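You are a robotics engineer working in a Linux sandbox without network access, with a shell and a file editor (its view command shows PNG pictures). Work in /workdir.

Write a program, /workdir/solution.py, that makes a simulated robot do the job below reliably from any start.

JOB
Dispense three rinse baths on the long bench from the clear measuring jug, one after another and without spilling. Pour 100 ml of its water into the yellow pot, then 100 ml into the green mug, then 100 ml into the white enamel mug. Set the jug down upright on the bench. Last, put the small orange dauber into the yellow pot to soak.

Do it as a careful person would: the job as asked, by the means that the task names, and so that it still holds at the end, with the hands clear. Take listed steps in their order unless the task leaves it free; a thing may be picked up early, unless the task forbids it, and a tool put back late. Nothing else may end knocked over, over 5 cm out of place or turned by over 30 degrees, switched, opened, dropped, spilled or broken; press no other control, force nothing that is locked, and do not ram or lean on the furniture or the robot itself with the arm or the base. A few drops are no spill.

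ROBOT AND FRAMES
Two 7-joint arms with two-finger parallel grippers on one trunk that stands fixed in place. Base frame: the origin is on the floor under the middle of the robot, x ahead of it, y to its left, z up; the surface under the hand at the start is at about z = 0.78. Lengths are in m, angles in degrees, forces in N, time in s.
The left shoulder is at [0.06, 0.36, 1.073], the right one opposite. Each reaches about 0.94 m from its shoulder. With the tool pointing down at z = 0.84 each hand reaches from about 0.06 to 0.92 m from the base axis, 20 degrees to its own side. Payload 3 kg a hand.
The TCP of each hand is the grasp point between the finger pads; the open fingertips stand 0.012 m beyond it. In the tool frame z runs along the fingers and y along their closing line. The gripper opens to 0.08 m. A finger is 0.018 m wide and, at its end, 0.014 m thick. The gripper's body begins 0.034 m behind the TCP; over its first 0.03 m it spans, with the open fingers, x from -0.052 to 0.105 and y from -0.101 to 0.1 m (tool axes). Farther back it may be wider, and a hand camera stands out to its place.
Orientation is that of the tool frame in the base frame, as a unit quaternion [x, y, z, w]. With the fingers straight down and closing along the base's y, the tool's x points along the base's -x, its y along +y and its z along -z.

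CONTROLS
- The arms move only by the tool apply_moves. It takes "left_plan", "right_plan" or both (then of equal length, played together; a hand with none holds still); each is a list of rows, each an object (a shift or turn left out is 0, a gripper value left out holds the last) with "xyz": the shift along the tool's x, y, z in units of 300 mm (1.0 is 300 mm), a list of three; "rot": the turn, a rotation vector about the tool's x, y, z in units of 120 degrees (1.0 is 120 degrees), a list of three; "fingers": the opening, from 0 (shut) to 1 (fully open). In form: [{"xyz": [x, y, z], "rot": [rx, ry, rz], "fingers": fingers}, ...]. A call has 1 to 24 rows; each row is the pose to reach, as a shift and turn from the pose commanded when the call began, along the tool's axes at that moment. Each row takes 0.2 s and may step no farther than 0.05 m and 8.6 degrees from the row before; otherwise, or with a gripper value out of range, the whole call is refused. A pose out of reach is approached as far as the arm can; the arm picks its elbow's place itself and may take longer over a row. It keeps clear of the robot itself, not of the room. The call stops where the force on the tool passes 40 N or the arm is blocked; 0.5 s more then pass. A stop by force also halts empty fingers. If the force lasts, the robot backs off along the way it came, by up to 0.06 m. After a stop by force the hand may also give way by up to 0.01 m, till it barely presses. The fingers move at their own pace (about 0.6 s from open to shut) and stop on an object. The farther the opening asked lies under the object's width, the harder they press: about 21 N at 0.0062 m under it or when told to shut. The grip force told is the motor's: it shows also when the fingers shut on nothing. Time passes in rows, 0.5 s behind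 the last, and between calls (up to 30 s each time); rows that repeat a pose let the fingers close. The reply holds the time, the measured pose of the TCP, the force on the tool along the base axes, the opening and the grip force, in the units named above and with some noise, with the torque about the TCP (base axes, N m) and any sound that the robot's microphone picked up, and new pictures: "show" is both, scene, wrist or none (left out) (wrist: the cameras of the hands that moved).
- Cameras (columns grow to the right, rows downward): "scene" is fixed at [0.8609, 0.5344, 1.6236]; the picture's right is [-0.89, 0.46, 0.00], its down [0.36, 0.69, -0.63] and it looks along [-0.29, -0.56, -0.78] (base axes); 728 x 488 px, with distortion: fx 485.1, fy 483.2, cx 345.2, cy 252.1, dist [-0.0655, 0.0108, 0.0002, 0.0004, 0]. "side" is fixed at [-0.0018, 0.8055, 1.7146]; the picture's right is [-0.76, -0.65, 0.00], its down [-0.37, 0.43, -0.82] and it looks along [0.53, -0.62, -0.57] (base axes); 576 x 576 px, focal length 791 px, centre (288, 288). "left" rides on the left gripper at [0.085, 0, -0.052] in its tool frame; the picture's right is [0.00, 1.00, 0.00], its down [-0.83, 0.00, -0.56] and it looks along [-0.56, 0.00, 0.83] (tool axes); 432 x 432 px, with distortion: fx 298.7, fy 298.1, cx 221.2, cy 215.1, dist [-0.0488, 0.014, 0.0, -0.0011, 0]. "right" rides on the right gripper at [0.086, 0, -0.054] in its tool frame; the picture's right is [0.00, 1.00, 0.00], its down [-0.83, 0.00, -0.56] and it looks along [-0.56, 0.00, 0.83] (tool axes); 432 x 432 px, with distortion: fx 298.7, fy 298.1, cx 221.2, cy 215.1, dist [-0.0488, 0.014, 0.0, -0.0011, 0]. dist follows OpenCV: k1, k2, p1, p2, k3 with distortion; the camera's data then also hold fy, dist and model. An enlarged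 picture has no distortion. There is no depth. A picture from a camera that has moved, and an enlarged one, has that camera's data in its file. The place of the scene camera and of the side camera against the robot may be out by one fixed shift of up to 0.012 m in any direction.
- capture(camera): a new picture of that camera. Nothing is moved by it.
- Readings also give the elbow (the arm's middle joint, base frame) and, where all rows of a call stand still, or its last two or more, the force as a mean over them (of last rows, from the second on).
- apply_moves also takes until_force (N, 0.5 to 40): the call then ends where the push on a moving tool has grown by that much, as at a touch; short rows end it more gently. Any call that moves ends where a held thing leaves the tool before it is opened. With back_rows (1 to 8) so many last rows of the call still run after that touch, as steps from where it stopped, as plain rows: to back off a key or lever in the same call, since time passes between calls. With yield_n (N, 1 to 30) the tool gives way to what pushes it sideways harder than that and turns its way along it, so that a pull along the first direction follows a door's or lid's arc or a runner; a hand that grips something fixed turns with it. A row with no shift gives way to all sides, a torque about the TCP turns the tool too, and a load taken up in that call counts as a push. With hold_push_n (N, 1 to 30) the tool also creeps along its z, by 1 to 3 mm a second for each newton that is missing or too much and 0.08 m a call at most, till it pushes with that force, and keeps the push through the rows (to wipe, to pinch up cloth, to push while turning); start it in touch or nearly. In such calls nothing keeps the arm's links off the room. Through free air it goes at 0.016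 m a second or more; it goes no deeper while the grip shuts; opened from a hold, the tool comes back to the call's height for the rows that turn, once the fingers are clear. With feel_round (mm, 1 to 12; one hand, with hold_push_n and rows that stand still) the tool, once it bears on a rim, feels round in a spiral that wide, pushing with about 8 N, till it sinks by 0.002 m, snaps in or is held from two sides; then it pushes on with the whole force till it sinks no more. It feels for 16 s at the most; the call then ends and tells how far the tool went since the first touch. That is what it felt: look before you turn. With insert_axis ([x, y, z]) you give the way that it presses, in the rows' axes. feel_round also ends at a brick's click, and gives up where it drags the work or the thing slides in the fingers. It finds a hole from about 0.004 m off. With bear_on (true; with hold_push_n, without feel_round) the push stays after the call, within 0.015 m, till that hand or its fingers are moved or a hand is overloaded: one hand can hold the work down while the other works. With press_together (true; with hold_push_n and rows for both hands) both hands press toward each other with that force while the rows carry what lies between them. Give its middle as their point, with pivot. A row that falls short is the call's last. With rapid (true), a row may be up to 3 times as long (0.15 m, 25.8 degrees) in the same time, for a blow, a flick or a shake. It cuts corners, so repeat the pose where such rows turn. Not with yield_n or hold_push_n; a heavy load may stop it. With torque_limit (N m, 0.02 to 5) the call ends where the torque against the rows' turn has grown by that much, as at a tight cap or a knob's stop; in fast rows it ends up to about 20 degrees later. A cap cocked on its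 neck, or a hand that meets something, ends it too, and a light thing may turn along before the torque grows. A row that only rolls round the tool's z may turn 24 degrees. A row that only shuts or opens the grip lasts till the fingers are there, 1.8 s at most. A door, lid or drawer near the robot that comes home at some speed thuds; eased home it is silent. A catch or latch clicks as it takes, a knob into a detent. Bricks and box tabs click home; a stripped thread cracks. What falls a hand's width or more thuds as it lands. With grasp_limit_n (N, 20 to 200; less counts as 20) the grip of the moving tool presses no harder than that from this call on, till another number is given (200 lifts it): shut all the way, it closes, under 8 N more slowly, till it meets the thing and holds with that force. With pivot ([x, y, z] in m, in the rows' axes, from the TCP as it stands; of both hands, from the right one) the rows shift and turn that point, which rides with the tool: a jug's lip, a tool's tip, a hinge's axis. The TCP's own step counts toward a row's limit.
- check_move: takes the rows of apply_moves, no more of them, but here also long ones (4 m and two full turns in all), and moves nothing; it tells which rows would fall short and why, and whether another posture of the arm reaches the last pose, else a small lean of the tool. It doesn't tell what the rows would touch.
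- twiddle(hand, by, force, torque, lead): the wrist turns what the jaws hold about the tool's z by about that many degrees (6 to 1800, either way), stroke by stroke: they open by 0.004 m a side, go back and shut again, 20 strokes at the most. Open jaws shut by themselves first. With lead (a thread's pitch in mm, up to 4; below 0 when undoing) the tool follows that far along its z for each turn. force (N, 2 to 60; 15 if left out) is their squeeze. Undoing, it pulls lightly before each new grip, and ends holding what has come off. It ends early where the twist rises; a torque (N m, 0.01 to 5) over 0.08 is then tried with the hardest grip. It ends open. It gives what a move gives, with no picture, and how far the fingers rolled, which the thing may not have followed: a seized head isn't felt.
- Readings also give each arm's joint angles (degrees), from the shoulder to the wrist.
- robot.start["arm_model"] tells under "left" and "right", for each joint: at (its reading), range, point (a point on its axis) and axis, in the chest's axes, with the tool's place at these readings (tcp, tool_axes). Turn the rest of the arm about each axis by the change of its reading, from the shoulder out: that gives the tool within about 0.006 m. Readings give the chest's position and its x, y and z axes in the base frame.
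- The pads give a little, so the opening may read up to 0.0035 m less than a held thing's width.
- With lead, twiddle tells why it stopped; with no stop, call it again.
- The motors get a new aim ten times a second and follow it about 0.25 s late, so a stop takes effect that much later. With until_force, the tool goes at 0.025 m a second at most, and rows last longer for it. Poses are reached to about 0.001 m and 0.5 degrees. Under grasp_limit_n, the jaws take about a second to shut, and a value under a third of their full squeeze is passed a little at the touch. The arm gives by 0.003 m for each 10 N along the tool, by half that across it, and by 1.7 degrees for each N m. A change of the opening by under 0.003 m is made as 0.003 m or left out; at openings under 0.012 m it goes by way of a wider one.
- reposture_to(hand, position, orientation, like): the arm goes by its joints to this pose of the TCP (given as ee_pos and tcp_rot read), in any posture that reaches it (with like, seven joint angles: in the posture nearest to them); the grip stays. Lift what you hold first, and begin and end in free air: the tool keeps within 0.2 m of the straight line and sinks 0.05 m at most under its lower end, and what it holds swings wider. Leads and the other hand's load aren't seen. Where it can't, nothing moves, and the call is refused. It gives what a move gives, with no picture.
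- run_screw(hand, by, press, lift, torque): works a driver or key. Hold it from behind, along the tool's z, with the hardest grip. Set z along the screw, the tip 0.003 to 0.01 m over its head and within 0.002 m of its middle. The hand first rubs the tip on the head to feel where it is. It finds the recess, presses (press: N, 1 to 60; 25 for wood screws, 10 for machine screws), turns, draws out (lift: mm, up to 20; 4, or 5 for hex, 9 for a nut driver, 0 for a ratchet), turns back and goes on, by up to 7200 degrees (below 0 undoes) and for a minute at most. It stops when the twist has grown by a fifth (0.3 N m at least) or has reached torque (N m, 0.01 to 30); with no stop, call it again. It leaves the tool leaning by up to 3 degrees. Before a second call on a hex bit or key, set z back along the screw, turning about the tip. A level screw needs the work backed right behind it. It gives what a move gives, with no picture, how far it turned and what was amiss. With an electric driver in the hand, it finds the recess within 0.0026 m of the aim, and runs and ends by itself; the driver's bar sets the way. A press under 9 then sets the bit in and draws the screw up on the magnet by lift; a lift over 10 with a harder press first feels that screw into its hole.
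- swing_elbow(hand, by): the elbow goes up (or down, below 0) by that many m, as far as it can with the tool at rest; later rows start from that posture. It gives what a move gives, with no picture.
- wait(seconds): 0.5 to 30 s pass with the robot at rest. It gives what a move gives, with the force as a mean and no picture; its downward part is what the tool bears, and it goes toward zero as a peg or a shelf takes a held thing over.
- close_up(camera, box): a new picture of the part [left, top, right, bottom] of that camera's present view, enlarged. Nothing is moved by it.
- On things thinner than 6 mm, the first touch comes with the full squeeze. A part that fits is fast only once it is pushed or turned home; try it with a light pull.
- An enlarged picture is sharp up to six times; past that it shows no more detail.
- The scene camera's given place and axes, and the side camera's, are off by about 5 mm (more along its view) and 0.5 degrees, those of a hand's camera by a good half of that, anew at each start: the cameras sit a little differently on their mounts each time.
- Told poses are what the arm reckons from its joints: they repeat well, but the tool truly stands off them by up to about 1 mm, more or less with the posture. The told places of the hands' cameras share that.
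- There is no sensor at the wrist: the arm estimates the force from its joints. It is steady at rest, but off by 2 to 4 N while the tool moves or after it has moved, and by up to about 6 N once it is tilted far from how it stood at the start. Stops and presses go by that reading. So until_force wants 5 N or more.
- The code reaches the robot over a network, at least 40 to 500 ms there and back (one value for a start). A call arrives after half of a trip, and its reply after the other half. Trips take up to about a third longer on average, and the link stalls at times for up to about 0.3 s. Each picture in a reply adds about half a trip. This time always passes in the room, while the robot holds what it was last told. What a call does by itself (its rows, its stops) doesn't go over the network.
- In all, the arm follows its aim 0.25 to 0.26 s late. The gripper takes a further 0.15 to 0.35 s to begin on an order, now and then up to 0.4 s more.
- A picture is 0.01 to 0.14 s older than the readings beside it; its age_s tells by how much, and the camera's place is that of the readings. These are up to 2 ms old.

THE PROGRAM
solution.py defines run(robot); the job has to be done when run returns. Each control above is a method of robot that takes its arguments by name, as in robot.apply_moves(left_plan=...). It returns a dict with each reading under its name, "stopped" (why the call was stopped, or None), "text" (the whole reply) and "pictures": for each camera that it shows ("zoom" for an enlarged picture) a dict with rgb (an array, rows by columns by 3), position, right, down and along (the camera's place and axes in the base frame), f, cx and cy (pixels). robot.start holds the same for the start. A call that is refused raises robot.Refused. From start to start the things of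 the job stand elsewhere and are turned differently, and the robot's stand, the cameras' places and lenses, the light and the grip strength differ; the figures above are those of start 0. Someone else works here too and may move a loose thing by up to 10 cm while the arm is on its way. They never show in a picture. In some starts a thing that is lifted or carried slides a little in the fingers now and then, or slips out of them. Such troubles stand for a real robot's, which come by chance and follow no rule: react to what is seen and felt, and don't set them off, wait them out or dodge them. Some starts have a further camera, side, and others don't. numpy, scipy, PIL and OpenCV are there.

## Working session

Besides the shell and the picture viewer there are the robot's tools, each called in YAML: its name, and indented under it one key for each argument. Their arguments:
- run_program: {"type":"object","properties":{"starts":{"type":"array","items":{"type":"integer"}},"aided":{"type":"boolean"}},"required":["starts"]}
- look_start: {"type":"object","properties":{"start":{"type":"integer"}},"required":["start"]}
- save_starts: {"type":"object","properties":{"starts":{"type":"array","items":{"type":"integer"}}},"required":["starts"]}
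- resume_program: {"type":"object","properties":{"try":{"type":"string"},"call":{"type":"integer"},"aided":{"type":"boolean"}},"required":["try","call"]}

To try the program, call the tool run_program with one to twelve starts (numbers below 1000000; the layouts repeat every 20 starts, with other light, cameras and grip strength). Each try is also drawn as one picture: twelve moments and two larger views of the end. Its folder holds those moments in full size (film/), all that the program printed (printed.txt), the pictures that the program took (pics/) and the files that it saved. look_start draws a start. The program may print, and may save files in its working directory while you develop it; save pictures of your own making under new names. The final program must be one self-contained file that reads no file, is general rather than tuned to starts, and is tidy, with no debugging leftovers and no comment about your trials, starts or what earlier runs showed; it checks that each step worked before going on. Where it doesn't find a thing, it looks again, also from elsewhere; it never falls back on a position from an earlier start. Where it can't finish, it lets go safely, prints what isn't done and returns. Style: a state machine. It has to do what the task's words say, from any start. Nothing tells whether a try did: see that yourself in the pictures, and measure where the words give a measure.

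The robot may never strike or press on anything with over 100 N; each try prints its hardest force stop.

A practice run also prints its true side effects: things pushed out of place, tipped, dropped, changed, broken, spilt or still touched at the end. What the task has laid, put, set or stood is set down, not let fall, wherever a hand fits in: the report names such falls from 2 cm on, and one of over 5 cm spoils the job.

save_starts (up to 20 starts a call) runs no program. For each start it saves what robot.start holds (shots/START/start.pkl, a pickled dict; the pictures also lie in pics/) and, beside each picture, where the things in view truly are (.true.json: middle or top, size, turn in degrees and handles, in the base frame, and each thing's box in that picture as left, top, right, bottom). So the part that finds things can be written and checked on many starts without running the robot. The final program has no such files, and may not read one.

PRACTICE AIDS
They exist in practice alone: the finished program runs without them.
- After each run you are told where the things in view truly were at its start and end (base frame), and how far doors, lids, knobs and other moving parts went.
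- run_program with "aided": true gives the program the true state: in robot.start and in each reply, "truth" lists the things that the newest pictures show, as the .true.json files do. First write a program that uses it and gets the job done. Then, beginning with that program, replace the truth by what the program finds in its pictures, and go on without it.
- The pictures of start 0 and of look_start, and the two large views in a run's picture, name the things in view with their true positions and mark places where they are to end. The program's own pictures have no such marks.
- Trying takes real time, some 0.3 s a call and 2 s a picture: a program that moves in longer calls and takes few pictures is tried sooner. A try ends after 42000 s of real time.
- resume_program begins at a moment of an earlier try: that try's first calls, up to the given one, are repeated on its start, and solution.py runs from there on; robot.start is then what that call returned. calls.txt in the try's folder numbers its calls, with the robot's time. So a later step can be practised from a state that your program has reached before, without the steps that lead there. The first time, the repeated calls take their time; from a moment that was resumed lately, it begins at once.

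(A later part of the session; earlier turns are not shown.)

```bash
cd /workdir; cat src/s4_find.py src/s5_arm.py
```

```text
from s2_shapes import *  # BUILD-DROP
from s3_view import *  # BUILD-DROP


# ---------------------------------------------------------------- outlines

def cone_sides(eye, foot, slope, heights):
    """The two straight outlines of a cone round the z axis, as seen from the eye."""
    facing = np.degrees(np.arctan2(eye[1], eye[0]))
    aside = np.degrees(np.arccos(np.clip((foot + slope * eye[2]) / np.hypot(eye[0], eye[1]), -1, 1)))
    return [ring(foot + slope * heights, heights, facing + sign * aside) for sign in (1, -1)]


def strap_sides(eye, line, thickness, width):
    """The two outlines of a straight, flat strap in the x-z plane, as seen from the eye."""
    normal = np.cross(unit(line[-1] - line[0]), [0, 1, 0])
    sight = line - eye
    thick, wide = thickness * sight[:, 1:2], -width * (sight @ normal)[:, None]
    offset = (thickness * thick * normal + width * wide * [0, 1, 0]) / np.hypot(thick, wide)
    return [line + offset, line - offset]


def shoreline(pose, level):
    """Where level water meets the jug's wall, in the jug's frame."""
    angles, heights = np.arange(0, 360, 4), level
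    for _ in range(3):
        points = ring(jug_inner(heights), heights, angles)
        heights = level - points[:, :2] @ pose[2, :2] / pose[2, 2]
    return points


def outline(thing, pose, view, level=None):
    """The curves by which a cup or the jug is fitted; the jug's water line comes last."""
    eye = carried(inverse(pose), view.eye[None])[0]
    angles = np.arange(-180, 180, 4)
    if thing == JUG:
        facing = np.degrees(np.arctan2(eye[1], eye[0]))
        ridges = [ring(JUG_RIM + spout(JUG_HEIGHT, angles), JUG_HEIGHT, angles)]
        edges = [ring(jug_inner(JUG_FLOOR), JUG_FLOOR, facing + np.arange(-75, 76, 4))]
        edges += cone_sides(eye, jug_outer(0), jug_outer(1) - jug_outer(0), np.linspace(0.03, 0.11, 14))
        edges += strap_sides(eye, HANDLE_BAR, 0.0037, 0.0105) + strap_sides(eye, HANDLE_TOP, 0.0054, 0.0105)
        edges += [] if level is None else [shoreline(pose, level)]
    else:
        ridges, edges = [], [ring(*thing.seam, angles[::2])]
        wall = min(thing.rim, thing.seam[0] + 0.0015) if thing != ENAMEL else thing.foot
        edges += cone_sides(eye, thing.foot, (wall - thing.foot) / thing.height, np.linspace(0.015, 0.065, 8))
    return [(carried(pose, c), True) for c in ridges] + [(carried(pose, c), False) for c in edges]


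def fit_standing(views, thing, pose):
    """A standing cup's or the jug's pose, fitted from near by, and how well its rim shows at best."""
    def placed(numbers):
        return pose @ shift(*numbers[:2]) @ turn(z=numbers[2])

    numbers, support = fit_edges(views, lambda numbers, view: outline(thing, placed(numbers), view), np.zeros(3),
                                 [0.01, 0.01, 5 if thing == JUG else 1e-3], [0.003, 0.002, 0.0015, 0.001, 0.001, 0.001])
    return placed(numbers), support[:, 0].max()


def fit_swivels(views, things):
    """How each hand camera is turned on its mount, from seeing the same things from several places."""
    cameras, things = list(SIDES), {thing: pose for thing, pose in things.items() if thing != DAUBER}
    pivot = shift(0, 0.035, 0.09)       # the fingertips, which calibration has already put right

    def swivel(numbers, camera):
        return pivot @ turn(*numbers[3 * cameras.index(camera):][:3]) @ inverse(pivot)

    def model(numbers, view):
        seen = view.pose @ inverse(view.pose @ swivel(numbers, view.camera))
        return [curve for (thing, pose), (x, y) in zip(things.items(), numbers[6:].reshape(-1, 2))
                for curve in outline(thing, seen @ shift(x, y) @ pose, view)[:1 if thing == JUG else 3]]

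    doubt = [0.4, 0.4, 0.15] * 2 + [0.004] * 2 * len(things)
    numbers, _ = fit_edges(views, model, np.zeros(len(doubt)), doubt, [0.005, 0.004, 0.003, 0.002, 0.002] + [0.001] * 4)
    return {camera: swivel(numbers, camera) for camera in cameras}


def level_evidence(views, pose, levels):
    """For each level, how clearly the views show a water line there."""
    lines = np.stack([carried(pose, shoreline(pose, level)) for level in levels])
    evidence = 0
    for view in views:
        pixels = view.pixels(lines)
        normals = unit(np.gradient(pixels, axis=1))[..., ::-1] * [-1, 1]
        across, along = (np.linalg.norm(sampled(view.tone, pixels + step) - sampled(view.tone, pixels - step), axis=2) ** 2
                         for step in (normals, normals[..., ::-1] * [-1, 1]))
        shown = view.shows(pixels)
        evidence = evidence + (shown * (across - along) / (across + along + 0.08 ** 2)).sum(1) / (shown.sum(1) + 10)
    return evidence / len(views)


def find_level(views, pose, expected=None):
    levels = np.arange(JUG_FLOOR + 0.002, 0.1, 0.0003)
    evidence = level_evidence(views, pose, levels)
    if expected is not None:
        evidence = evidence * np.exp(-0.5 * ((levels - expected) / 0.012) ** 2)
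    else:
        evidence = evidence * (levels > 0.02)
    return levels[evidence.argmax()]


def fit_held(views, pose, level=None, loose=False):
    """The jug's pose from close by, its level if one is given to start from, and how well each curve shows."""
    pivot = shift(-0.06, 0, 0.117)

    def placed(numbers):
        return pose @ pivot @ nudge(numbers) @ inverse(pivot)

    def model(numbers, view):
        return outline(JUG, placed(numbers), view, None if level is None else level + numbers[6])

    doubt = [0.002, 0.003, 0.003, 3, 3, 2] if loose else [0.0003] * 3 + [0.3] * 3
    widths = [0.003, 0.003, 0.002, 0.0015] * loose + [0.001, 0.0007, 0.0005, 0.0004, 0.0003, 0.0003]
    numbers, support = fit_edges(views, model, np.zeros(7), doubt + [0.002], widths)
    return placed(numbers), level and level + numbers[6], support.max(0)


def track_held(views, pose):
    """The held jug's pose and how well it shows. It is taken to have slid only where that fits clearly better."""
    (kept, _, support), (slid, _, other) = (fit_held(views, pose, loose=loose) for loose in (False, True))
    return (slid, other.mean()) if other.mean() > support.mean() + 0.06 else (kept, support.mean())


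# ---------------------------------------------------------------- finding the things

GRID = 0.0015


def annulus(inner, outer):
    """An averaging kernel on the search grid, and the doubled direction of each of its cells."""
    x, y = np.meshgrid(*[np.arange(-int(outer / GRID) - 1, int(outer / GRID) + 2) * GRID] * 2, indexing='ij')
    radius = np.hypot(x, y)
    kernel = np.clip(np.minimum(radius - inner, outer - radius) / GRID + 0.5, 0, 1)
    return (kernel / kernel.sum()).astype(np.float32), (2 * np.arctan2(y, x)).astype(np.float32)


def rim_scores(view, thing, xs, ys, partly):
    """For each place on the grid, how much the view looks like the rim of that cup or of the jug there.

    With `partly`, a rim that runs out of the picture is judged by the part that shows.
    """
    radius, height = (JUG_RIM, JUG_HEIGHT) if thing == JUG else thing.seam
    tone, shown = view.plan(view.tone, xs, ys, height)
    dx, dy = np.gradient(tone, axis=(0, 1))
    power = (dx * dx + dy * dy).sum(2) + (0.03 if thing == JUG else 0.07) ** 2
    kernel, doubled = annulus(radius - 0.0025, radius + 0.0025)
    score = (cv2.filter2D((dx * dx - dy * dy).sum(2) / power * shown, -1, kernel * np.cos(doubled))
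             + cv2.filter2D(2 * (dx * dy).sum(2) / power * shown, -1, kernel * np.sin(doubled)))
    if partly:
        score /= np.maximum(cv2.filter2D(shown.astype(np.float32), -1, kernel), 0.5)

    def share(colour, inner, outer):
        return cv2.filter2D(view.plan(view.coloured(colour), xs, ys, height)[0] * shown, -1, annulus(inner, outer)[0])

    if thing == POT:
        return score * share('yellow', 0, 0.034)
    if thing == MUG:
        return score * share('pale', 0.02, 0.034) * np.minimum(share('green', 0.04, 0.05) / 0.15, 1)
    if thing == ENAMEL:
        return score * share('pale', 0.025, 0.04) * np.maximum(1 - 1.5 * share('green', 0.04, 0.047), 0)
    return score


def find_rim(views, thing, room, near=None):
    """The likeliest place of a cup or the jug, on the whole bench or near a pose, with each view's score."""
    low, high = np.array([room.edge + 0.01, -0.38]), np.array([room.edge + BENCH_DEPTH - 0.06, 0.4])
    if near is not None:
        low, high = near[:2, 3] - 0.012, near[:2, 3] + 0.012
    border = 45
    xs, ys = (np.arange(a - border * GRID, b + border * GRID, GRID) for a, b in zip(low, high))
    scores = np.maximum([rim_scores(view, thing, xs, ys, near is not None) for view in views], 0)
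    nearby = maximum_filter(scores, (1, 5, 5))[:, border:-border, border:-border]
    total = nearby.sum(0) + 0.2 * scores.sum(0)[border:-border, border:-border]
    xs, ys = xs[border:-border], ys[border:-border]
    for other, pose in room.things.items():
        if other not in (thing, DAUBER):
            total[np.hypot(xs[:, None] - pose[0, 3], ys - pose[1, 3]) < 0.06] = 0
    i, j = np.unravel_index(total.argmax(), total.shape)
    return xs[i], ys[j], nearby[:, i, j]


def find_yaw(views, thing, x, y):
    """How a mug or the jug is turned: its handle shows as a bar that differs from both its sides."""
    if thing == JUG:
        line, aside = lattice(np.linspace(-0.066, -0.09, 8), [0], [0.135]), 0.016
    else:
        angles = np.radians(np.linspace(70, 0, 8))
        line = np.stack([0.047 + (thing.handle - 0.051) * np.cos(angles), 0 * angles,
                         0.052 + (thing.height - 0.06) * np.sin(angles)], 1)
        aside = 0.012
    yaws = np.arange(0, 360, 2)
    poses = np.stack([standing(x, y, yaw) for yaw in yaws])
    score = 0
    for view in views:
        middle, left, right = (sampled(view.tone, view.pixels(carried(poses, line + [0, offset, 0])))
                               for offset in (0, aside, -aside))
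        contrast = np.minimum(np.linalg.norm(middle - left, axis=2), np.linalg.norm(middle - right, axis=2))
        contrast = np.maximum(contrast - 0.5 * np.linalg.norm(left - right, axis=2), 0)
        pixels = view.pixels(carried(poses, line))
        fitting = 1 if thing == JUG else sampled(view.coloured('green' if thing == MUG else 'pale'), pixels)
        score = score + (contrast / (contrast + 0.3) * (0.1 + 0.9 * fitting) * view.shows(pixels)).mean(1)
        if thing == JUG:        # the spout lies opposite
            angles = np.arange(-16, 17, 4)
            tip, inside, outside = (sampled(view.tone.mean(2), view.pixels(carried(poses, ring(
                JUG_RIM + spout(JUG_HEIGHT, angles) + offset, JUG_HEIGHT, angles)))) for offset in (0, -0.004, 0.004))
            score = score + 2 * np.clip(tip - (inside + outside) / 2, -0.15, 0.15).mean(1)
    return yaws[gaussian_filter1d(score, 1.5, mode='wrap').argmax()]


def overlap(view, orange, pose):
    """How well the dauber in that pose covers the orange around it (0 to 1), and the middle of its image."""
    pixels = view.pixels(carried(pose, np.maximum(DAUBER_HULL, [-1, -1, 0.005])))
    drawn = np.zeros(orange.shape, np.uint8)
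    cv2.fillConvexPoly(drawn, cv2.convexHull((16 * pixels).astype(np.int32)), 1, shift=4)
    if not drawn.any():
        return 0.0, pixels.mean(0)
    reach = 2 * int(0.02 * view.scale(pose[:3, 3])) + 1
    either = np.maximum(drawn, orange * cv2.dilate(drawn, np.ones((reach, reach), np.uint8)))
    return (drawn * orange).sum() / either.sum(), np.argwhere(drawn).mean(0)[::-1]


def find_dauber(views, room):
    """The dauber's likeliest pose on the bench, standing or lying, with each view's score."""
    oranges = [view.coloured('orange') for view in views]
    best, best_scores = None, np.zeros(len(views))
    for view, orange in zip(views, oranges):
        count, labels, stats, middles = cv2.connectedComponentsWithStats(orange.astype(np.uint8))
        for blob in range(1, count):
            place = view.spot(middles[blob], 0.02)
            area = stats[blob, cv2.CC_STAT_AREA] / view.scale(place) ** 2
            if not (1.5e-4 < area < 2e-3 and 0 < place[0] - room.edge < BENCH_DEPTH and abs(place[1]) < 0.39):
                continue
            length = np.linalg.eigh(np.cov(np.argwhere(labels == blob).T))[1][::-1, 1]
            length = view.spot(middles[blob] + length, 0.02) - place
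            lying = standing(*place[:2], np.degrees(np.arctan2(length[1], length[0])), 0.0105) @ turn(y=90) @ shift(z=-0.029)
            for pose, height in ((standing(*place[:2]), 0.029), (lying, 0.0105)):
                for _ in range(2):
                    pose = shift(*view.spot(middles[blob], height) - view.spot(overlap(view, orange, pose)[1], height)) @ pose
                scores = np.array([overlap(*pair, pose)[0] for pair in zip(views, oranges)])
                if scores.sum() + scores.max() > best_scores.sum() + best_scores.max():
                    best, best_scores = pose, scores
    return best, best_scores
from s2_shapes import *  # BUILD-DROP


# ---------------------------------------------------------------- the arms

ROW_SHIFT, ROW_TURN, MAX_ROWS = 0.3, 120, 24       # the units of a row, and the rows in a call
LINK_RADIUS = 0.075


class Stopped(Exception):
    """A move did not get to its end."""


def sweep(start, goals, fractions, long_way=False):
    """Poses on the straight way from start to each goal, turning about the vertical one way or the other."""
    begin, ends = Rotation.from_matrix(start[:3, :3]), Rotation.from_matrix(goals[:, :3, :3])
    change = (ends * begin.inv()).as_quat()
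    spin = wrapped(2 * np.degrees(np.arctan2(change[:, 2], change[:, 3])))
    lean = (begin.inv() * Rotation.from_rotvec(-spin[:, None] * UP, degrees=True) * ends).as_rotvec()
    spin = spin - np.copysign(360, spin) * long_way
    poses = np.tile(np.eye(4), (len(goals), len(fractions), 1, 1))
    for k, part in enumerate(fractions):
        spun = Rotation.from_rotvec(part * spin[:, None] * UP, degrees=True)
        poses[:, k, :3, :3] = (spun * begin * Rotation.from_rotvec(part * lean)).as_matrix()
        poses[:, k, :3, 3] = start[:3, 3] + part * (goals[:, :3, 3] - start[:3, 3])
    return poses


def eased(rows):
    """Fractions of a move, one for each row, that start and end gently."""
    return (1 - np.cos(np.linspace(0, np.pi, rows + 1)[1:])) / 2


class Chain:
    """The kinematics of one arm, for many postures at once."""

    def __init__(self, model, chest):
        self.zero = np.array(model['at'])
        self.points = np.array(model['point']) + chest
        self.axes = unit(np.array(model['axis']))
        self.crossing = np.cross(np.eye(3), self.axes[:, None])
        self.tool = framed(np.array(model['tcp']) + chest, *np.array(model['tool_axes']))
        self.limits = np.array(model['range'], float)
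        self.limits[3] = 26, 168        # the controller neither stretches nor folds the elbow further

    def forward(self, joints):
        """The tool's pose, and a point on each joint's axis with that axis."""
        link = np.tile(np.eye(4), (len(joints), 1, 1))
        points, axes = np.empty((2, len(joints), 7, 3))
        for i, angle in enumerate(np.radians(joints - self.zero).T[:, :, None, None]):
            points[:, i] = link[:, :3, :3] @ self.points[i] + link[:, :3, 3]
            axes[:, i] = link[:, :3, :3] @ self.axes[i]
            move = np.tile(np.eye(4), (len(joints), 1, 1))
            cross = self.crossing[i]
            move[:, :3, :3] += np.sin(angle) * cross + (1 - np.cos(angle)) * (cross @ cross)
            move[:, :3, 3] = self.points[i] - move[:, :3, :3] @ self.points[i]
            link = link @ move
        return link @ self.tool, points, axes

    def follow(self, joints, paths):
        """Track paths by the least joint motion, as the arm does: postures, links and the worst miss."""
        joints = np.tile(joints, (len(paths), 1))
        postures, links, miss = [], [], np.zeros(len(paths))
        for goals in np.swapaxes(paths, 0, 1):
            for _ in range(4):
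                tool, points, axes = self.forward(joints)
                twist = goals[:, :3, :3] @ np.swapaxes(tool[:, :3, :3], 1, 2)
                twist = (twist - np.swapaxes(twist, 1, 2))[:, [2, 0, 1], [1, 2, 0]] / 2
                error = np.hstack([goals[:, :3, 3] - tool[:, :3, 3], 0.3 * twist])
                effect = np.concatenate([np.cross(axes, tool[:, None, :3, 3] - points), 0.3 * axes], 2)
                step = effect @ np.linalg.solve(np.swapaxes(effect, 1, 2) @ effect + 2e-4 * np.eye(6), error[..., None])
                joints = joints + np.clip(np.degrees(step[..., 0]), -25, 25)
            miss = np.maximum(miss, np.linalg.norm(error, axis=1))
            postures.append(joints)
            wrist = tool[:, :3, 3] - 0.21 * tool[:, :3, 2]
            links.append(np.stack([points[:, 3], (points[:, 3] + points[:, 5]) / 2, points[:, 5], wrist], 1))
        return np.stack(postures, 1), np.stack(links, 1), miss


class Arm:
    """One arm. `pose` is where the tool has been told to be, `measured` where it says it is."""

    def __init__(self, robot, side, room):
        self.robot, self.side, self.room = robot, side, room
        self.chain = Chain(robot.start['arm_model'][side], np.array(robot.start['chest position']))
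        self.shoulder = self.chain.points[0]
        self.read(robot.start)
        self.pose = self.measured

    def read(self, reply):
        self.measured = shift(*reply[f'{self.side}_ee_pos'])
        self.measured[:3, :3] = Rotation.from_quat(reply[f'{self.side}_tcp_rot']).as_matrix()
        self.joints = np.array(reply[f'{self.side}_joint angles'])
        self.opening = reply[f'{self.side}_opening']

    def plan(self, poses, **fingers):
        rows, last = [], np.zeros(3)
        for step in inverse(self.pose) @ np.asarray(poses):
            vector = rotation_vector(step)
            if np.linalg.norm(vector - last) > 180:     # keep turning on past a half turn
                vector = vector - 360 * unit(vector)
            rows.append(dict(xyz=(step[:3, 3] / ROW_SHIFT).tolist(), rot=(vector / ROW_TURN).tolist(), **fingers))
            last = vector
        return {f'{self.side}_plan': rows}

    def play(self, poses, opening=None, **options):
        """Run through the poses, one a row."""
        fingers = {} if opening is None else {'fingers': float(np.clip(opening / MAX_OPENING, 0, 1))}
        for first in range(0, len(poses), MAX_ROWS):
            part = poses[first:first + MAX_ROWS]
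            reply = self.robot.apply_moves(**self.plan(part, **fingers), **options)
            self.read(reply)
            short = f'{self.side} hand out of reach' in reply['text']
            self.pose = self.measured if reply['stopped'] or short else part[-1]
            if reply['stopped'] or short:
                raise Stopped(reply['stopped'] or 'out of reach')

    def glide(self, goal, long_way=False, step=0.04, swing=7.5, **options):
        """Go straight to the goal, by no more than that step and swing in a row."""
        start = self.pose
        probe = sweep(start, goal[None], [0.01], long_way)[0, 0]
        rows = 50 * np.pi * max(np.linalg.norm(probe[:3, 3] - start[:3, 3]) / step,
                                np.linalg.norm(rotation_vector(inverse(start) @ probe)) / swing)
        calls = int(rows // MAX_ROWS) + 1
        for call in range(calls):
            fractions = (call + eased(int(rows / calls) + 1)) / calls
            self.play(sweep(start, goal[None], fractions, long_way)[0], **options)

    def repose(self, goal):
        """Go to the goal by the joints, into the posture nearest to the one at the start."""
        self.read(self.robot.reposture_to(
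            hand=self.side, position=goal[:3, 3].tolist(), like=self.robot.start[f'{self.side}_joint angles'],
            orientation=Rotation.from_matrix(goal[:3, :3]).as_quat().tolist()))
        self.pose = self.measured

    def touch(self, goal):
        """Go slowly toward the goal; tells whether something was met on the way."""
        try:
            self.glide(goal, step=0.004, until_force=8)
        except Stopped:
            return True
        return False

    def set_fingers(self, opening):
        self.play([self.pose], opening)
        self.rest(0.5)

    def rest(self, seconds):
        self.read(self.robot.wait(seconds=seconds))

    def rate(self, errands, hull=HAND_HULL, without=(), margin=0.006):
        """Rate errands: rows of tool poses, each begun by a straight way from here to its first pose.

        Gives the cost of each (infinite where it cannot be done), whether its first turn goes the long
        way round, and its whole path. `hull` holds points of the hand and its load, in the tool frame.
        """
        ways = [sweep(self.pose, errands[:, 0], np.arange(1, 10) / 10, long_way) for long_way in (False, True)]
        paths = np.concatenate([np.concatenate([way, errands], 1) for way in ways])
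        postures, links, miss = self.chain.follow(self.joints, paths)
        slack = np.minimum(postures - self.chain.limits[:, 0], self.chain.limits[:, 1] - postures)[:, 1:].min((1, 2))
        sound = (miss < 0.004) & (slack > 2)
        gap = np.full(len(paths), -1.0)
        if sound.any():
            gap[sound] = np.minimum(self.room.gap(carried(paths[sound, 1:], hull), without).min((1, 2)),
                                    self.room.gap(links[sound, 1:]).min((1, 2)) - LINK_RADIUS)
        travel = np.abs(np.diff(postures, axis=1)).max(2).sum(1)
        cost = travel / 300 + 3 * np.exp(-np.maximum(slack, 0) / 10) + 3 * np.exp(-np.maximum(gap, 0) / 0.01)
        cost = np.where(gap > margin, cost, np.inf).reshape(2, -1)
        long_way = cost.argmin(0)
        return cost.min(0), long_way.astype(bool), paths.reshape(2, *cost.shape[1:], -1, 4, 4)[long_way, range(len(errands))]

    def after(self, path):
        """This arm as it would be at the end of the path."""
        arm = copy.copy(self)
        arm.pose, arm.joints = path[-1], self.chain.follow(self.joints, path[None])[0][0, -1]
        return arm

    def accepts(self, path):
        """Whether the robot itself finds that it can follow the path."""
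        picks = np.unique(np.linspace(0, len(path) - 1, MAX_ROWS).round().astype(int))
        return 'fall short' not in self.robot.check_move(**self.plan(path[picks]))['text']

    def choose(self, errands, costs=0.0, **options):
        """The best errand that can be done: its index and the way round to it, or None."""
        ratings, long_way, paths = self.rate(np.asarray(errands), **options)
        ratings = ratings + costs
        for index in np.argsort(ratings)[:8]:
            if np.isfinite(ratings[index]) and self.accepts(paths[index]):
                return index, long_way[index]
        return None
```

```bash
cd /workdir; cat src/s6_pour.py src/s7_eyes.py
```

```text
from s5_arm import *  # BUILD-DROP


# ---------------------------------------------------------------- pouring

DOSE = 100
CARRY = 0.13        # how high over the bench the jug's bottom travels
READY = 10          # how far short of its brim the jug is tipped for a last look
ROW_TIME = 0.2


def outflow(volume, tilts):
    """What runs out while the jug goes through these tilts, one a row. The spout acts as a weir."""
    left = volume
    for angle in np.interp(np.arange(0, len(tilts) - 1, 0.25), range(len(tilts)), tilts):
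        left -= ROW_TIME / 4 * 0.48 * max(angle - brim_tilt(left) - 1.4, 0) ** 2
    return volume - left


def dosing_tilts(volume, dose):
    """The tilts, one for each row of a single call, that let the dose run out at an even flow."""
    start = brim_tilt(volume) - 3
    drained = brim_tilt(volume - dose * np.clip(np.arange(-3, 18) / 17, 0, 1)) - brim_tilt(volume)

    def tilts(lead):
        rise = start + drained + lead * np.append(eased(6), np.ones(15))
        return np.append(rise, rise[-1] - [4, 11, 18])

    return tilts(brentq(lambda lead: outflow(volume, tilts(lead)) - dose, 0, 30))


class Pour:
    """One way to tip the jug over a cup: its lip sinks toward the cup's middle as the tilt grows.

    The spout points to `yaw`. While the jug is still upright, its lip stands `ahead` beyond the cup.
    """
    TILTS = np.arange(0, 91, 3.0)
    TIPPED = np.stack([turn(y=angle) @ shift(*-LIP) for angle in TILTS])

    def __init__(self, room, cup, volume, yaw, ahead):
        self.frame = standing(*room.things[cup][:2, 3], yaw, cup.height)
        self.ready = brim_tilt(volume) - READY
        self.deepest = min(brim_tilt(volume - DOSE) + 12, 88)
        self.forward = ahead * np.maximum(1 - self.TILTS / (self.ready + READY - 2), 0) - 0.006
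        poses = self.frame @ np.stack([shift(x) for x in self.forward]) @ self.TIPPED
        needed = np.maximum(room.lift(carried(poses, JUG_HULL), 0.008), 0.015)
        needed = np.maximum.accumulate(needed[::-1])[::-1]
        self.height = needed + np.maximum(1 - self.TILTS / self.ready, 0) * (CARRY + JUG_HEIGHT - cup.height - needed[0])
        fall = np.interp(self.ready + READY + 2, self.TILTS, self.height)
        self.cost = 100 * max(fall - 0.022, 0) + 2 * ahead if fall < 0.06 else np.inf

    def jug(self, tilts):
        """The jug's pose at each of the tilts."""
        forward, height = (np.interp(tilts, self.TILTS, values) for values in (self.forward, self.height))
        return np.stack([self.frame @ shift(x, 0, z) @ turn(y=angle) @ shift(*-LIP)
                         for x, z, angle in zip(forward, height, tilts)])


def ways_to_pour(room, cup, volume, watcher):
    """The pours into that cup, each with the jug's poses from upright to its deepest tilt, and their costs.

    Pours toward the watching hand cost less, since the jug does not hide the cup from it.
    """
    pours = [Pour(room, cup, volume, yaw, ahead) for yaw in range(0, 360, 15) for ahead in (0, 0.1, 0.2)]
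    sight = unit((watcher - room.things[cup])[:2, 3])
    costs = [pour.cost + 3 * max(0.5 - sight @ pour.frame[:2, 0], 0) for pour in pours]
    return pours, np.stack([pour.jug(np.linspace(0, pour.deepest, 10)) for pour in pours]), costs


# ---------------------------------------------------------------- grips and places

# A grip is the tool's pose in the frame of the thing.
POURING_GRIPS = [shift(-0.078, 0, 0.117) @ turn(z=flip) @ FINGERS_DOWN for flip in (90, -90)]
RIM_GRIPS = [turn(z=side) @ shift(0.057, 0, 0.119) @ turn(z=flip) @ FINGERS_DOWN
             for side in (60, 90, 120, -60, -90, -120) for flip in (90, -90)]
DAUBER_HAND = dict(hull=hand_hull(0.054), without=(DAUBER,), margin=0.002)
CAREFULLY = dict(step=0.03, swing=6)
HOVER = 0.15        # how high over a grip the hand travels


def laden(grip):
    """The arguments by which an arm rates errands with the jug in that grip."""
    return dict(hull=np.vstack([HAND_HULL, carried(inverse(grip), JUG_HULL)]), without=(JUG,), margin=0.004)


def down_to(tool):
    """The errand from hovering over a tool pose down to it."""
    return np.stack([shift(z=height) @ tool for height in np.linspace(HOVER, 0, 6)])


def jug_places(room, to_grip_anew):
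    """The likeliest free places for the jug, with their costs. Mid-bench is best, clear of pot and dauber."""
    xs, ys, yaws = lattice(room.edge + np.arange(0.09, 0.45, 0.025), np.arange(-0.24, 0.28, 0.03), range(-180, 180, 30)).T
    places = np.stack([standing(*place) for place in zip(xs, ys, yaws)])
    gap = room.gap(carried(places, JUG_HULL[JUG_HULL[:, 2] < 0.03]) + [0, 0, 0.01], (JUG,)).min(1)
    costs = 3 * np.exp(-gap / 0.02)
    if to_grip_anew:
        handles = (places @ POURING_GRIPS[0])[:, :2, 3]
        costs += abs(yaws) / 90 + 40 * np.maximum(np.hypot(handles[:, 0] - 0.06, abs(handles[:, 1]) + 0.36) - 0.66, 0)
    else:
        costs += 60 * (np.maximum(abs(xs - room.middle) - 0.13, 0) + np.maximum(abs(ys) - 0.12, 0))
        for thing in (POT, DAUBER):
            costs += 20 * np.maximum(0.19 - apart(places, room.things[thing]), 0)
    best = np.argsort(np.where(gap > 0.015, costs, np.inf))[:150]
    return places[best], costs[best]


def gauging_poses(room, grip):
    """Tool poses in which the hand's camera sees the carried jug against bare bench, with their costs."""
    places = lattice(room.edge + np.arange(0.0, 0.4, 0.04), np.arange(-0.24, 0.33, 0.04), range(0, 360, 20))
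    jugs = np.stack([standing(*place, CARRY) for place in places])
    eye = (grip @ CAMERA)[:3, 3]
    points = np.vstack([ring(0.05, np.array([[0.0], [0.05]]), np.arange(0, 360, 30)), HANDLE_BAR[:5:2]])
    costs = 0
    for height in (0.0, 0.07):
        behind = carried(jugs, eye + (points - eye) * (eye[2] + CARRY - height) / (eye[2] - points[:, 2:]))
        gap = np.minimum(room.gap(behind, (JUG,)), behind[..., 0] - room.edge)
        costs = costs + 10 * np.clip(1 - gap / 0.025, 0, 1).mean(1)
    near = np.linalg.norm((jugs @ grip)[:, :2, 3] - [0.06, 0], axis=1) < 0.75
    best = np.argsort(np.where(near, costs, np.inf))[:400]
    return jugs[best] @ grip, costs[best]


def dauber_grips(room):
    """The likeliest grips near the dauber's top that let it hang below the fingers, with their costs."""
    pose = room.things[DAUBER]
    if tilt(pose) > 45:
        leans = np.array([35, 45])
        return np.stack([shift(-0.007, 0, 0.043) @ turn(y=90 + lean) @ turn(z=180) for lean in leans]), leans / 30
    yaws, leans, heights = lattice(range(0, 360, 10), [0, 8, -8, 17, -17, 30, -30, 45, -45], [0.051, 0.055]).T
    grips = np.stack([shift(z=height) @ turn(z=yaw) @ FINGERS_DOWN @ turn(y=lean)
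                      for yaw, lean, height in zip(yaws, leans, heights)])
    gap = room.gap(carried(pose @ grips, DAUBER_HAND['hull']), (DAUBER,)).min(1)
    costs = abs(leans) / 20 + 400 * (heights - heights.min()) + 10 * np.exp(-gap / 0.005)
    best = np.argsort(costs)[:220]
    return grips[best], costs[best]


def dips(pot, grip, opening):
    """Tool poses that hold the dauber as deep in the pot as the fingers fit, with their costs."""
    dauber = carried(inverse(grip), DAUBER_HULL)
    tools, costs = [], []
    for lean in (0, 10, -10, 20, -20, 30, -30):
        tool = FINGERS_DOWN @ turn(y=lean)
        points = carried(tool, np.vstack([dauber, hand_hull(opening)]))
        for depth in np.arange(0.03, -0.012, -0.001):
            middle, radius = cv2.minEnclosingCircle(points[points[:, 2] < depth, :2].astype(np.float32))
            if radius < POT.mouth - 0.002:
                tool = shift(-middle[0], -middle[1], POT.height - depth) @ tool
                tools += [standing(*pot[:2, 3], yaw) @ tool for yaw in range(0, 360, 15)]
                costs += [200 * carried(tool, dauber)[:, 2].min()] * 24
                break
    return tools, np.array(costs)
from s4_find import *  # BUILD-DROP


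# ---------------------------------------------------------------- looking

def looking(eye, target, downward):
    """The tool pose that puts the hand's camera at the eye, aimed at the target."""
    along = unit(np.subtract(target, eye))
    down = unit(downward - along * (along @ downward))
    return framed(eye, np.cross(down, along), down, along) @ inverse(CAMERA)


class Eyes:
    """The two hand cameras. What they show of the things is kept in the room."""

    def __init__(self, robot, room, arms):
        self.robot, self.room = robot, room
        self.mounts = {side: calibrate(robot.start['pictures'][side], arm.measured) for side, arm in arms.items()}
        self.calibrated = False

    def view(self, side):
        return View(self.robot.capture(camera=side)['pictures'][side], self.mounts[side], side)

    def enlarged(self, view, points):
        """A close-up of the part of a present view that holds the points."""
        pixels = np.clip(view.pixels(points), 0, view.size)
        half = min(np.ptp(pixels, axis=0).max() / 2 + 10, view.size.min() / 2)
        middle = np.clip((pixels.min(0) + pixels.max(0)) / 2, half, view.size - half)
        box = np.concatenate([middle - half, middle + half]).round().astype(int).tolist()
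        picture = self.robot.close_up(camera=view.camera, box=box)['pictures']['zoom']
        return View(picture, self.mounts[view.camera], view.camera)

    def swivel(self, views):
        """Finish the cameras' calibration from views of the things as they now stand."""
        views = views + [View(self.robot.start['pictures'][side], self.mounts[side], side) for side in SIDES]
        for side, swivel in fit_swivels(views, self.room.things).items():
            self.mounts[side] = self.mounts[side] @ swivel
            for view in views:
                if view.camera == side:
                    view.pose = view.told @ self.mounts[side]
        self.calibrated = True

    def sight_round(self, thing, views, known):
        """A cup's or the jug's pose, near the known one or else anywhere, and the views that show it."""
        if known is not None:
            x, y, scores = find_rim(views, thing, self.room, known)
        if known is not None and scores.max() > 0.3:
            yaw = heading(known)
        else:
            x, y, scores = find_rim(views, thing, self.room)
            if scores.max() < 0.48:
                return None, []
            yaw = 0 if thing == POT else find_yaw(views, thing, x, y)
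        views = [view for view, score in zip(views, scores) if score > 0.3]
        return fit_standing(views, thing, standing(x, y, yaw))[0], views

    def sight_dauber(self, views):
        pose, scores = find_dauber(views, self.room)
        return (pose, [view for view, score in zip(views, scores) if score > 0.6]) if scores.max() > 0.72 else (None, [])

    def locate(self, thing, views, afresh=False):
        """Bring a thing's pose up to date; tells whether the views show it."""
        known = None if afresh else self.room.things.get(thing)
        pose, views = self.sight_dauber(views) if thing == DAUBER else self.sight_round(thing, views, known)
        if pose is None:
            return False
        distance = min(apart(view.pose, pose) for view in views)
        if known is None or distance < 0.35 or apart(pose, known) > (0.04 if thing == DAUBER else 0.01) * distance:
            self.room.things[thing] = pose
        return True
```

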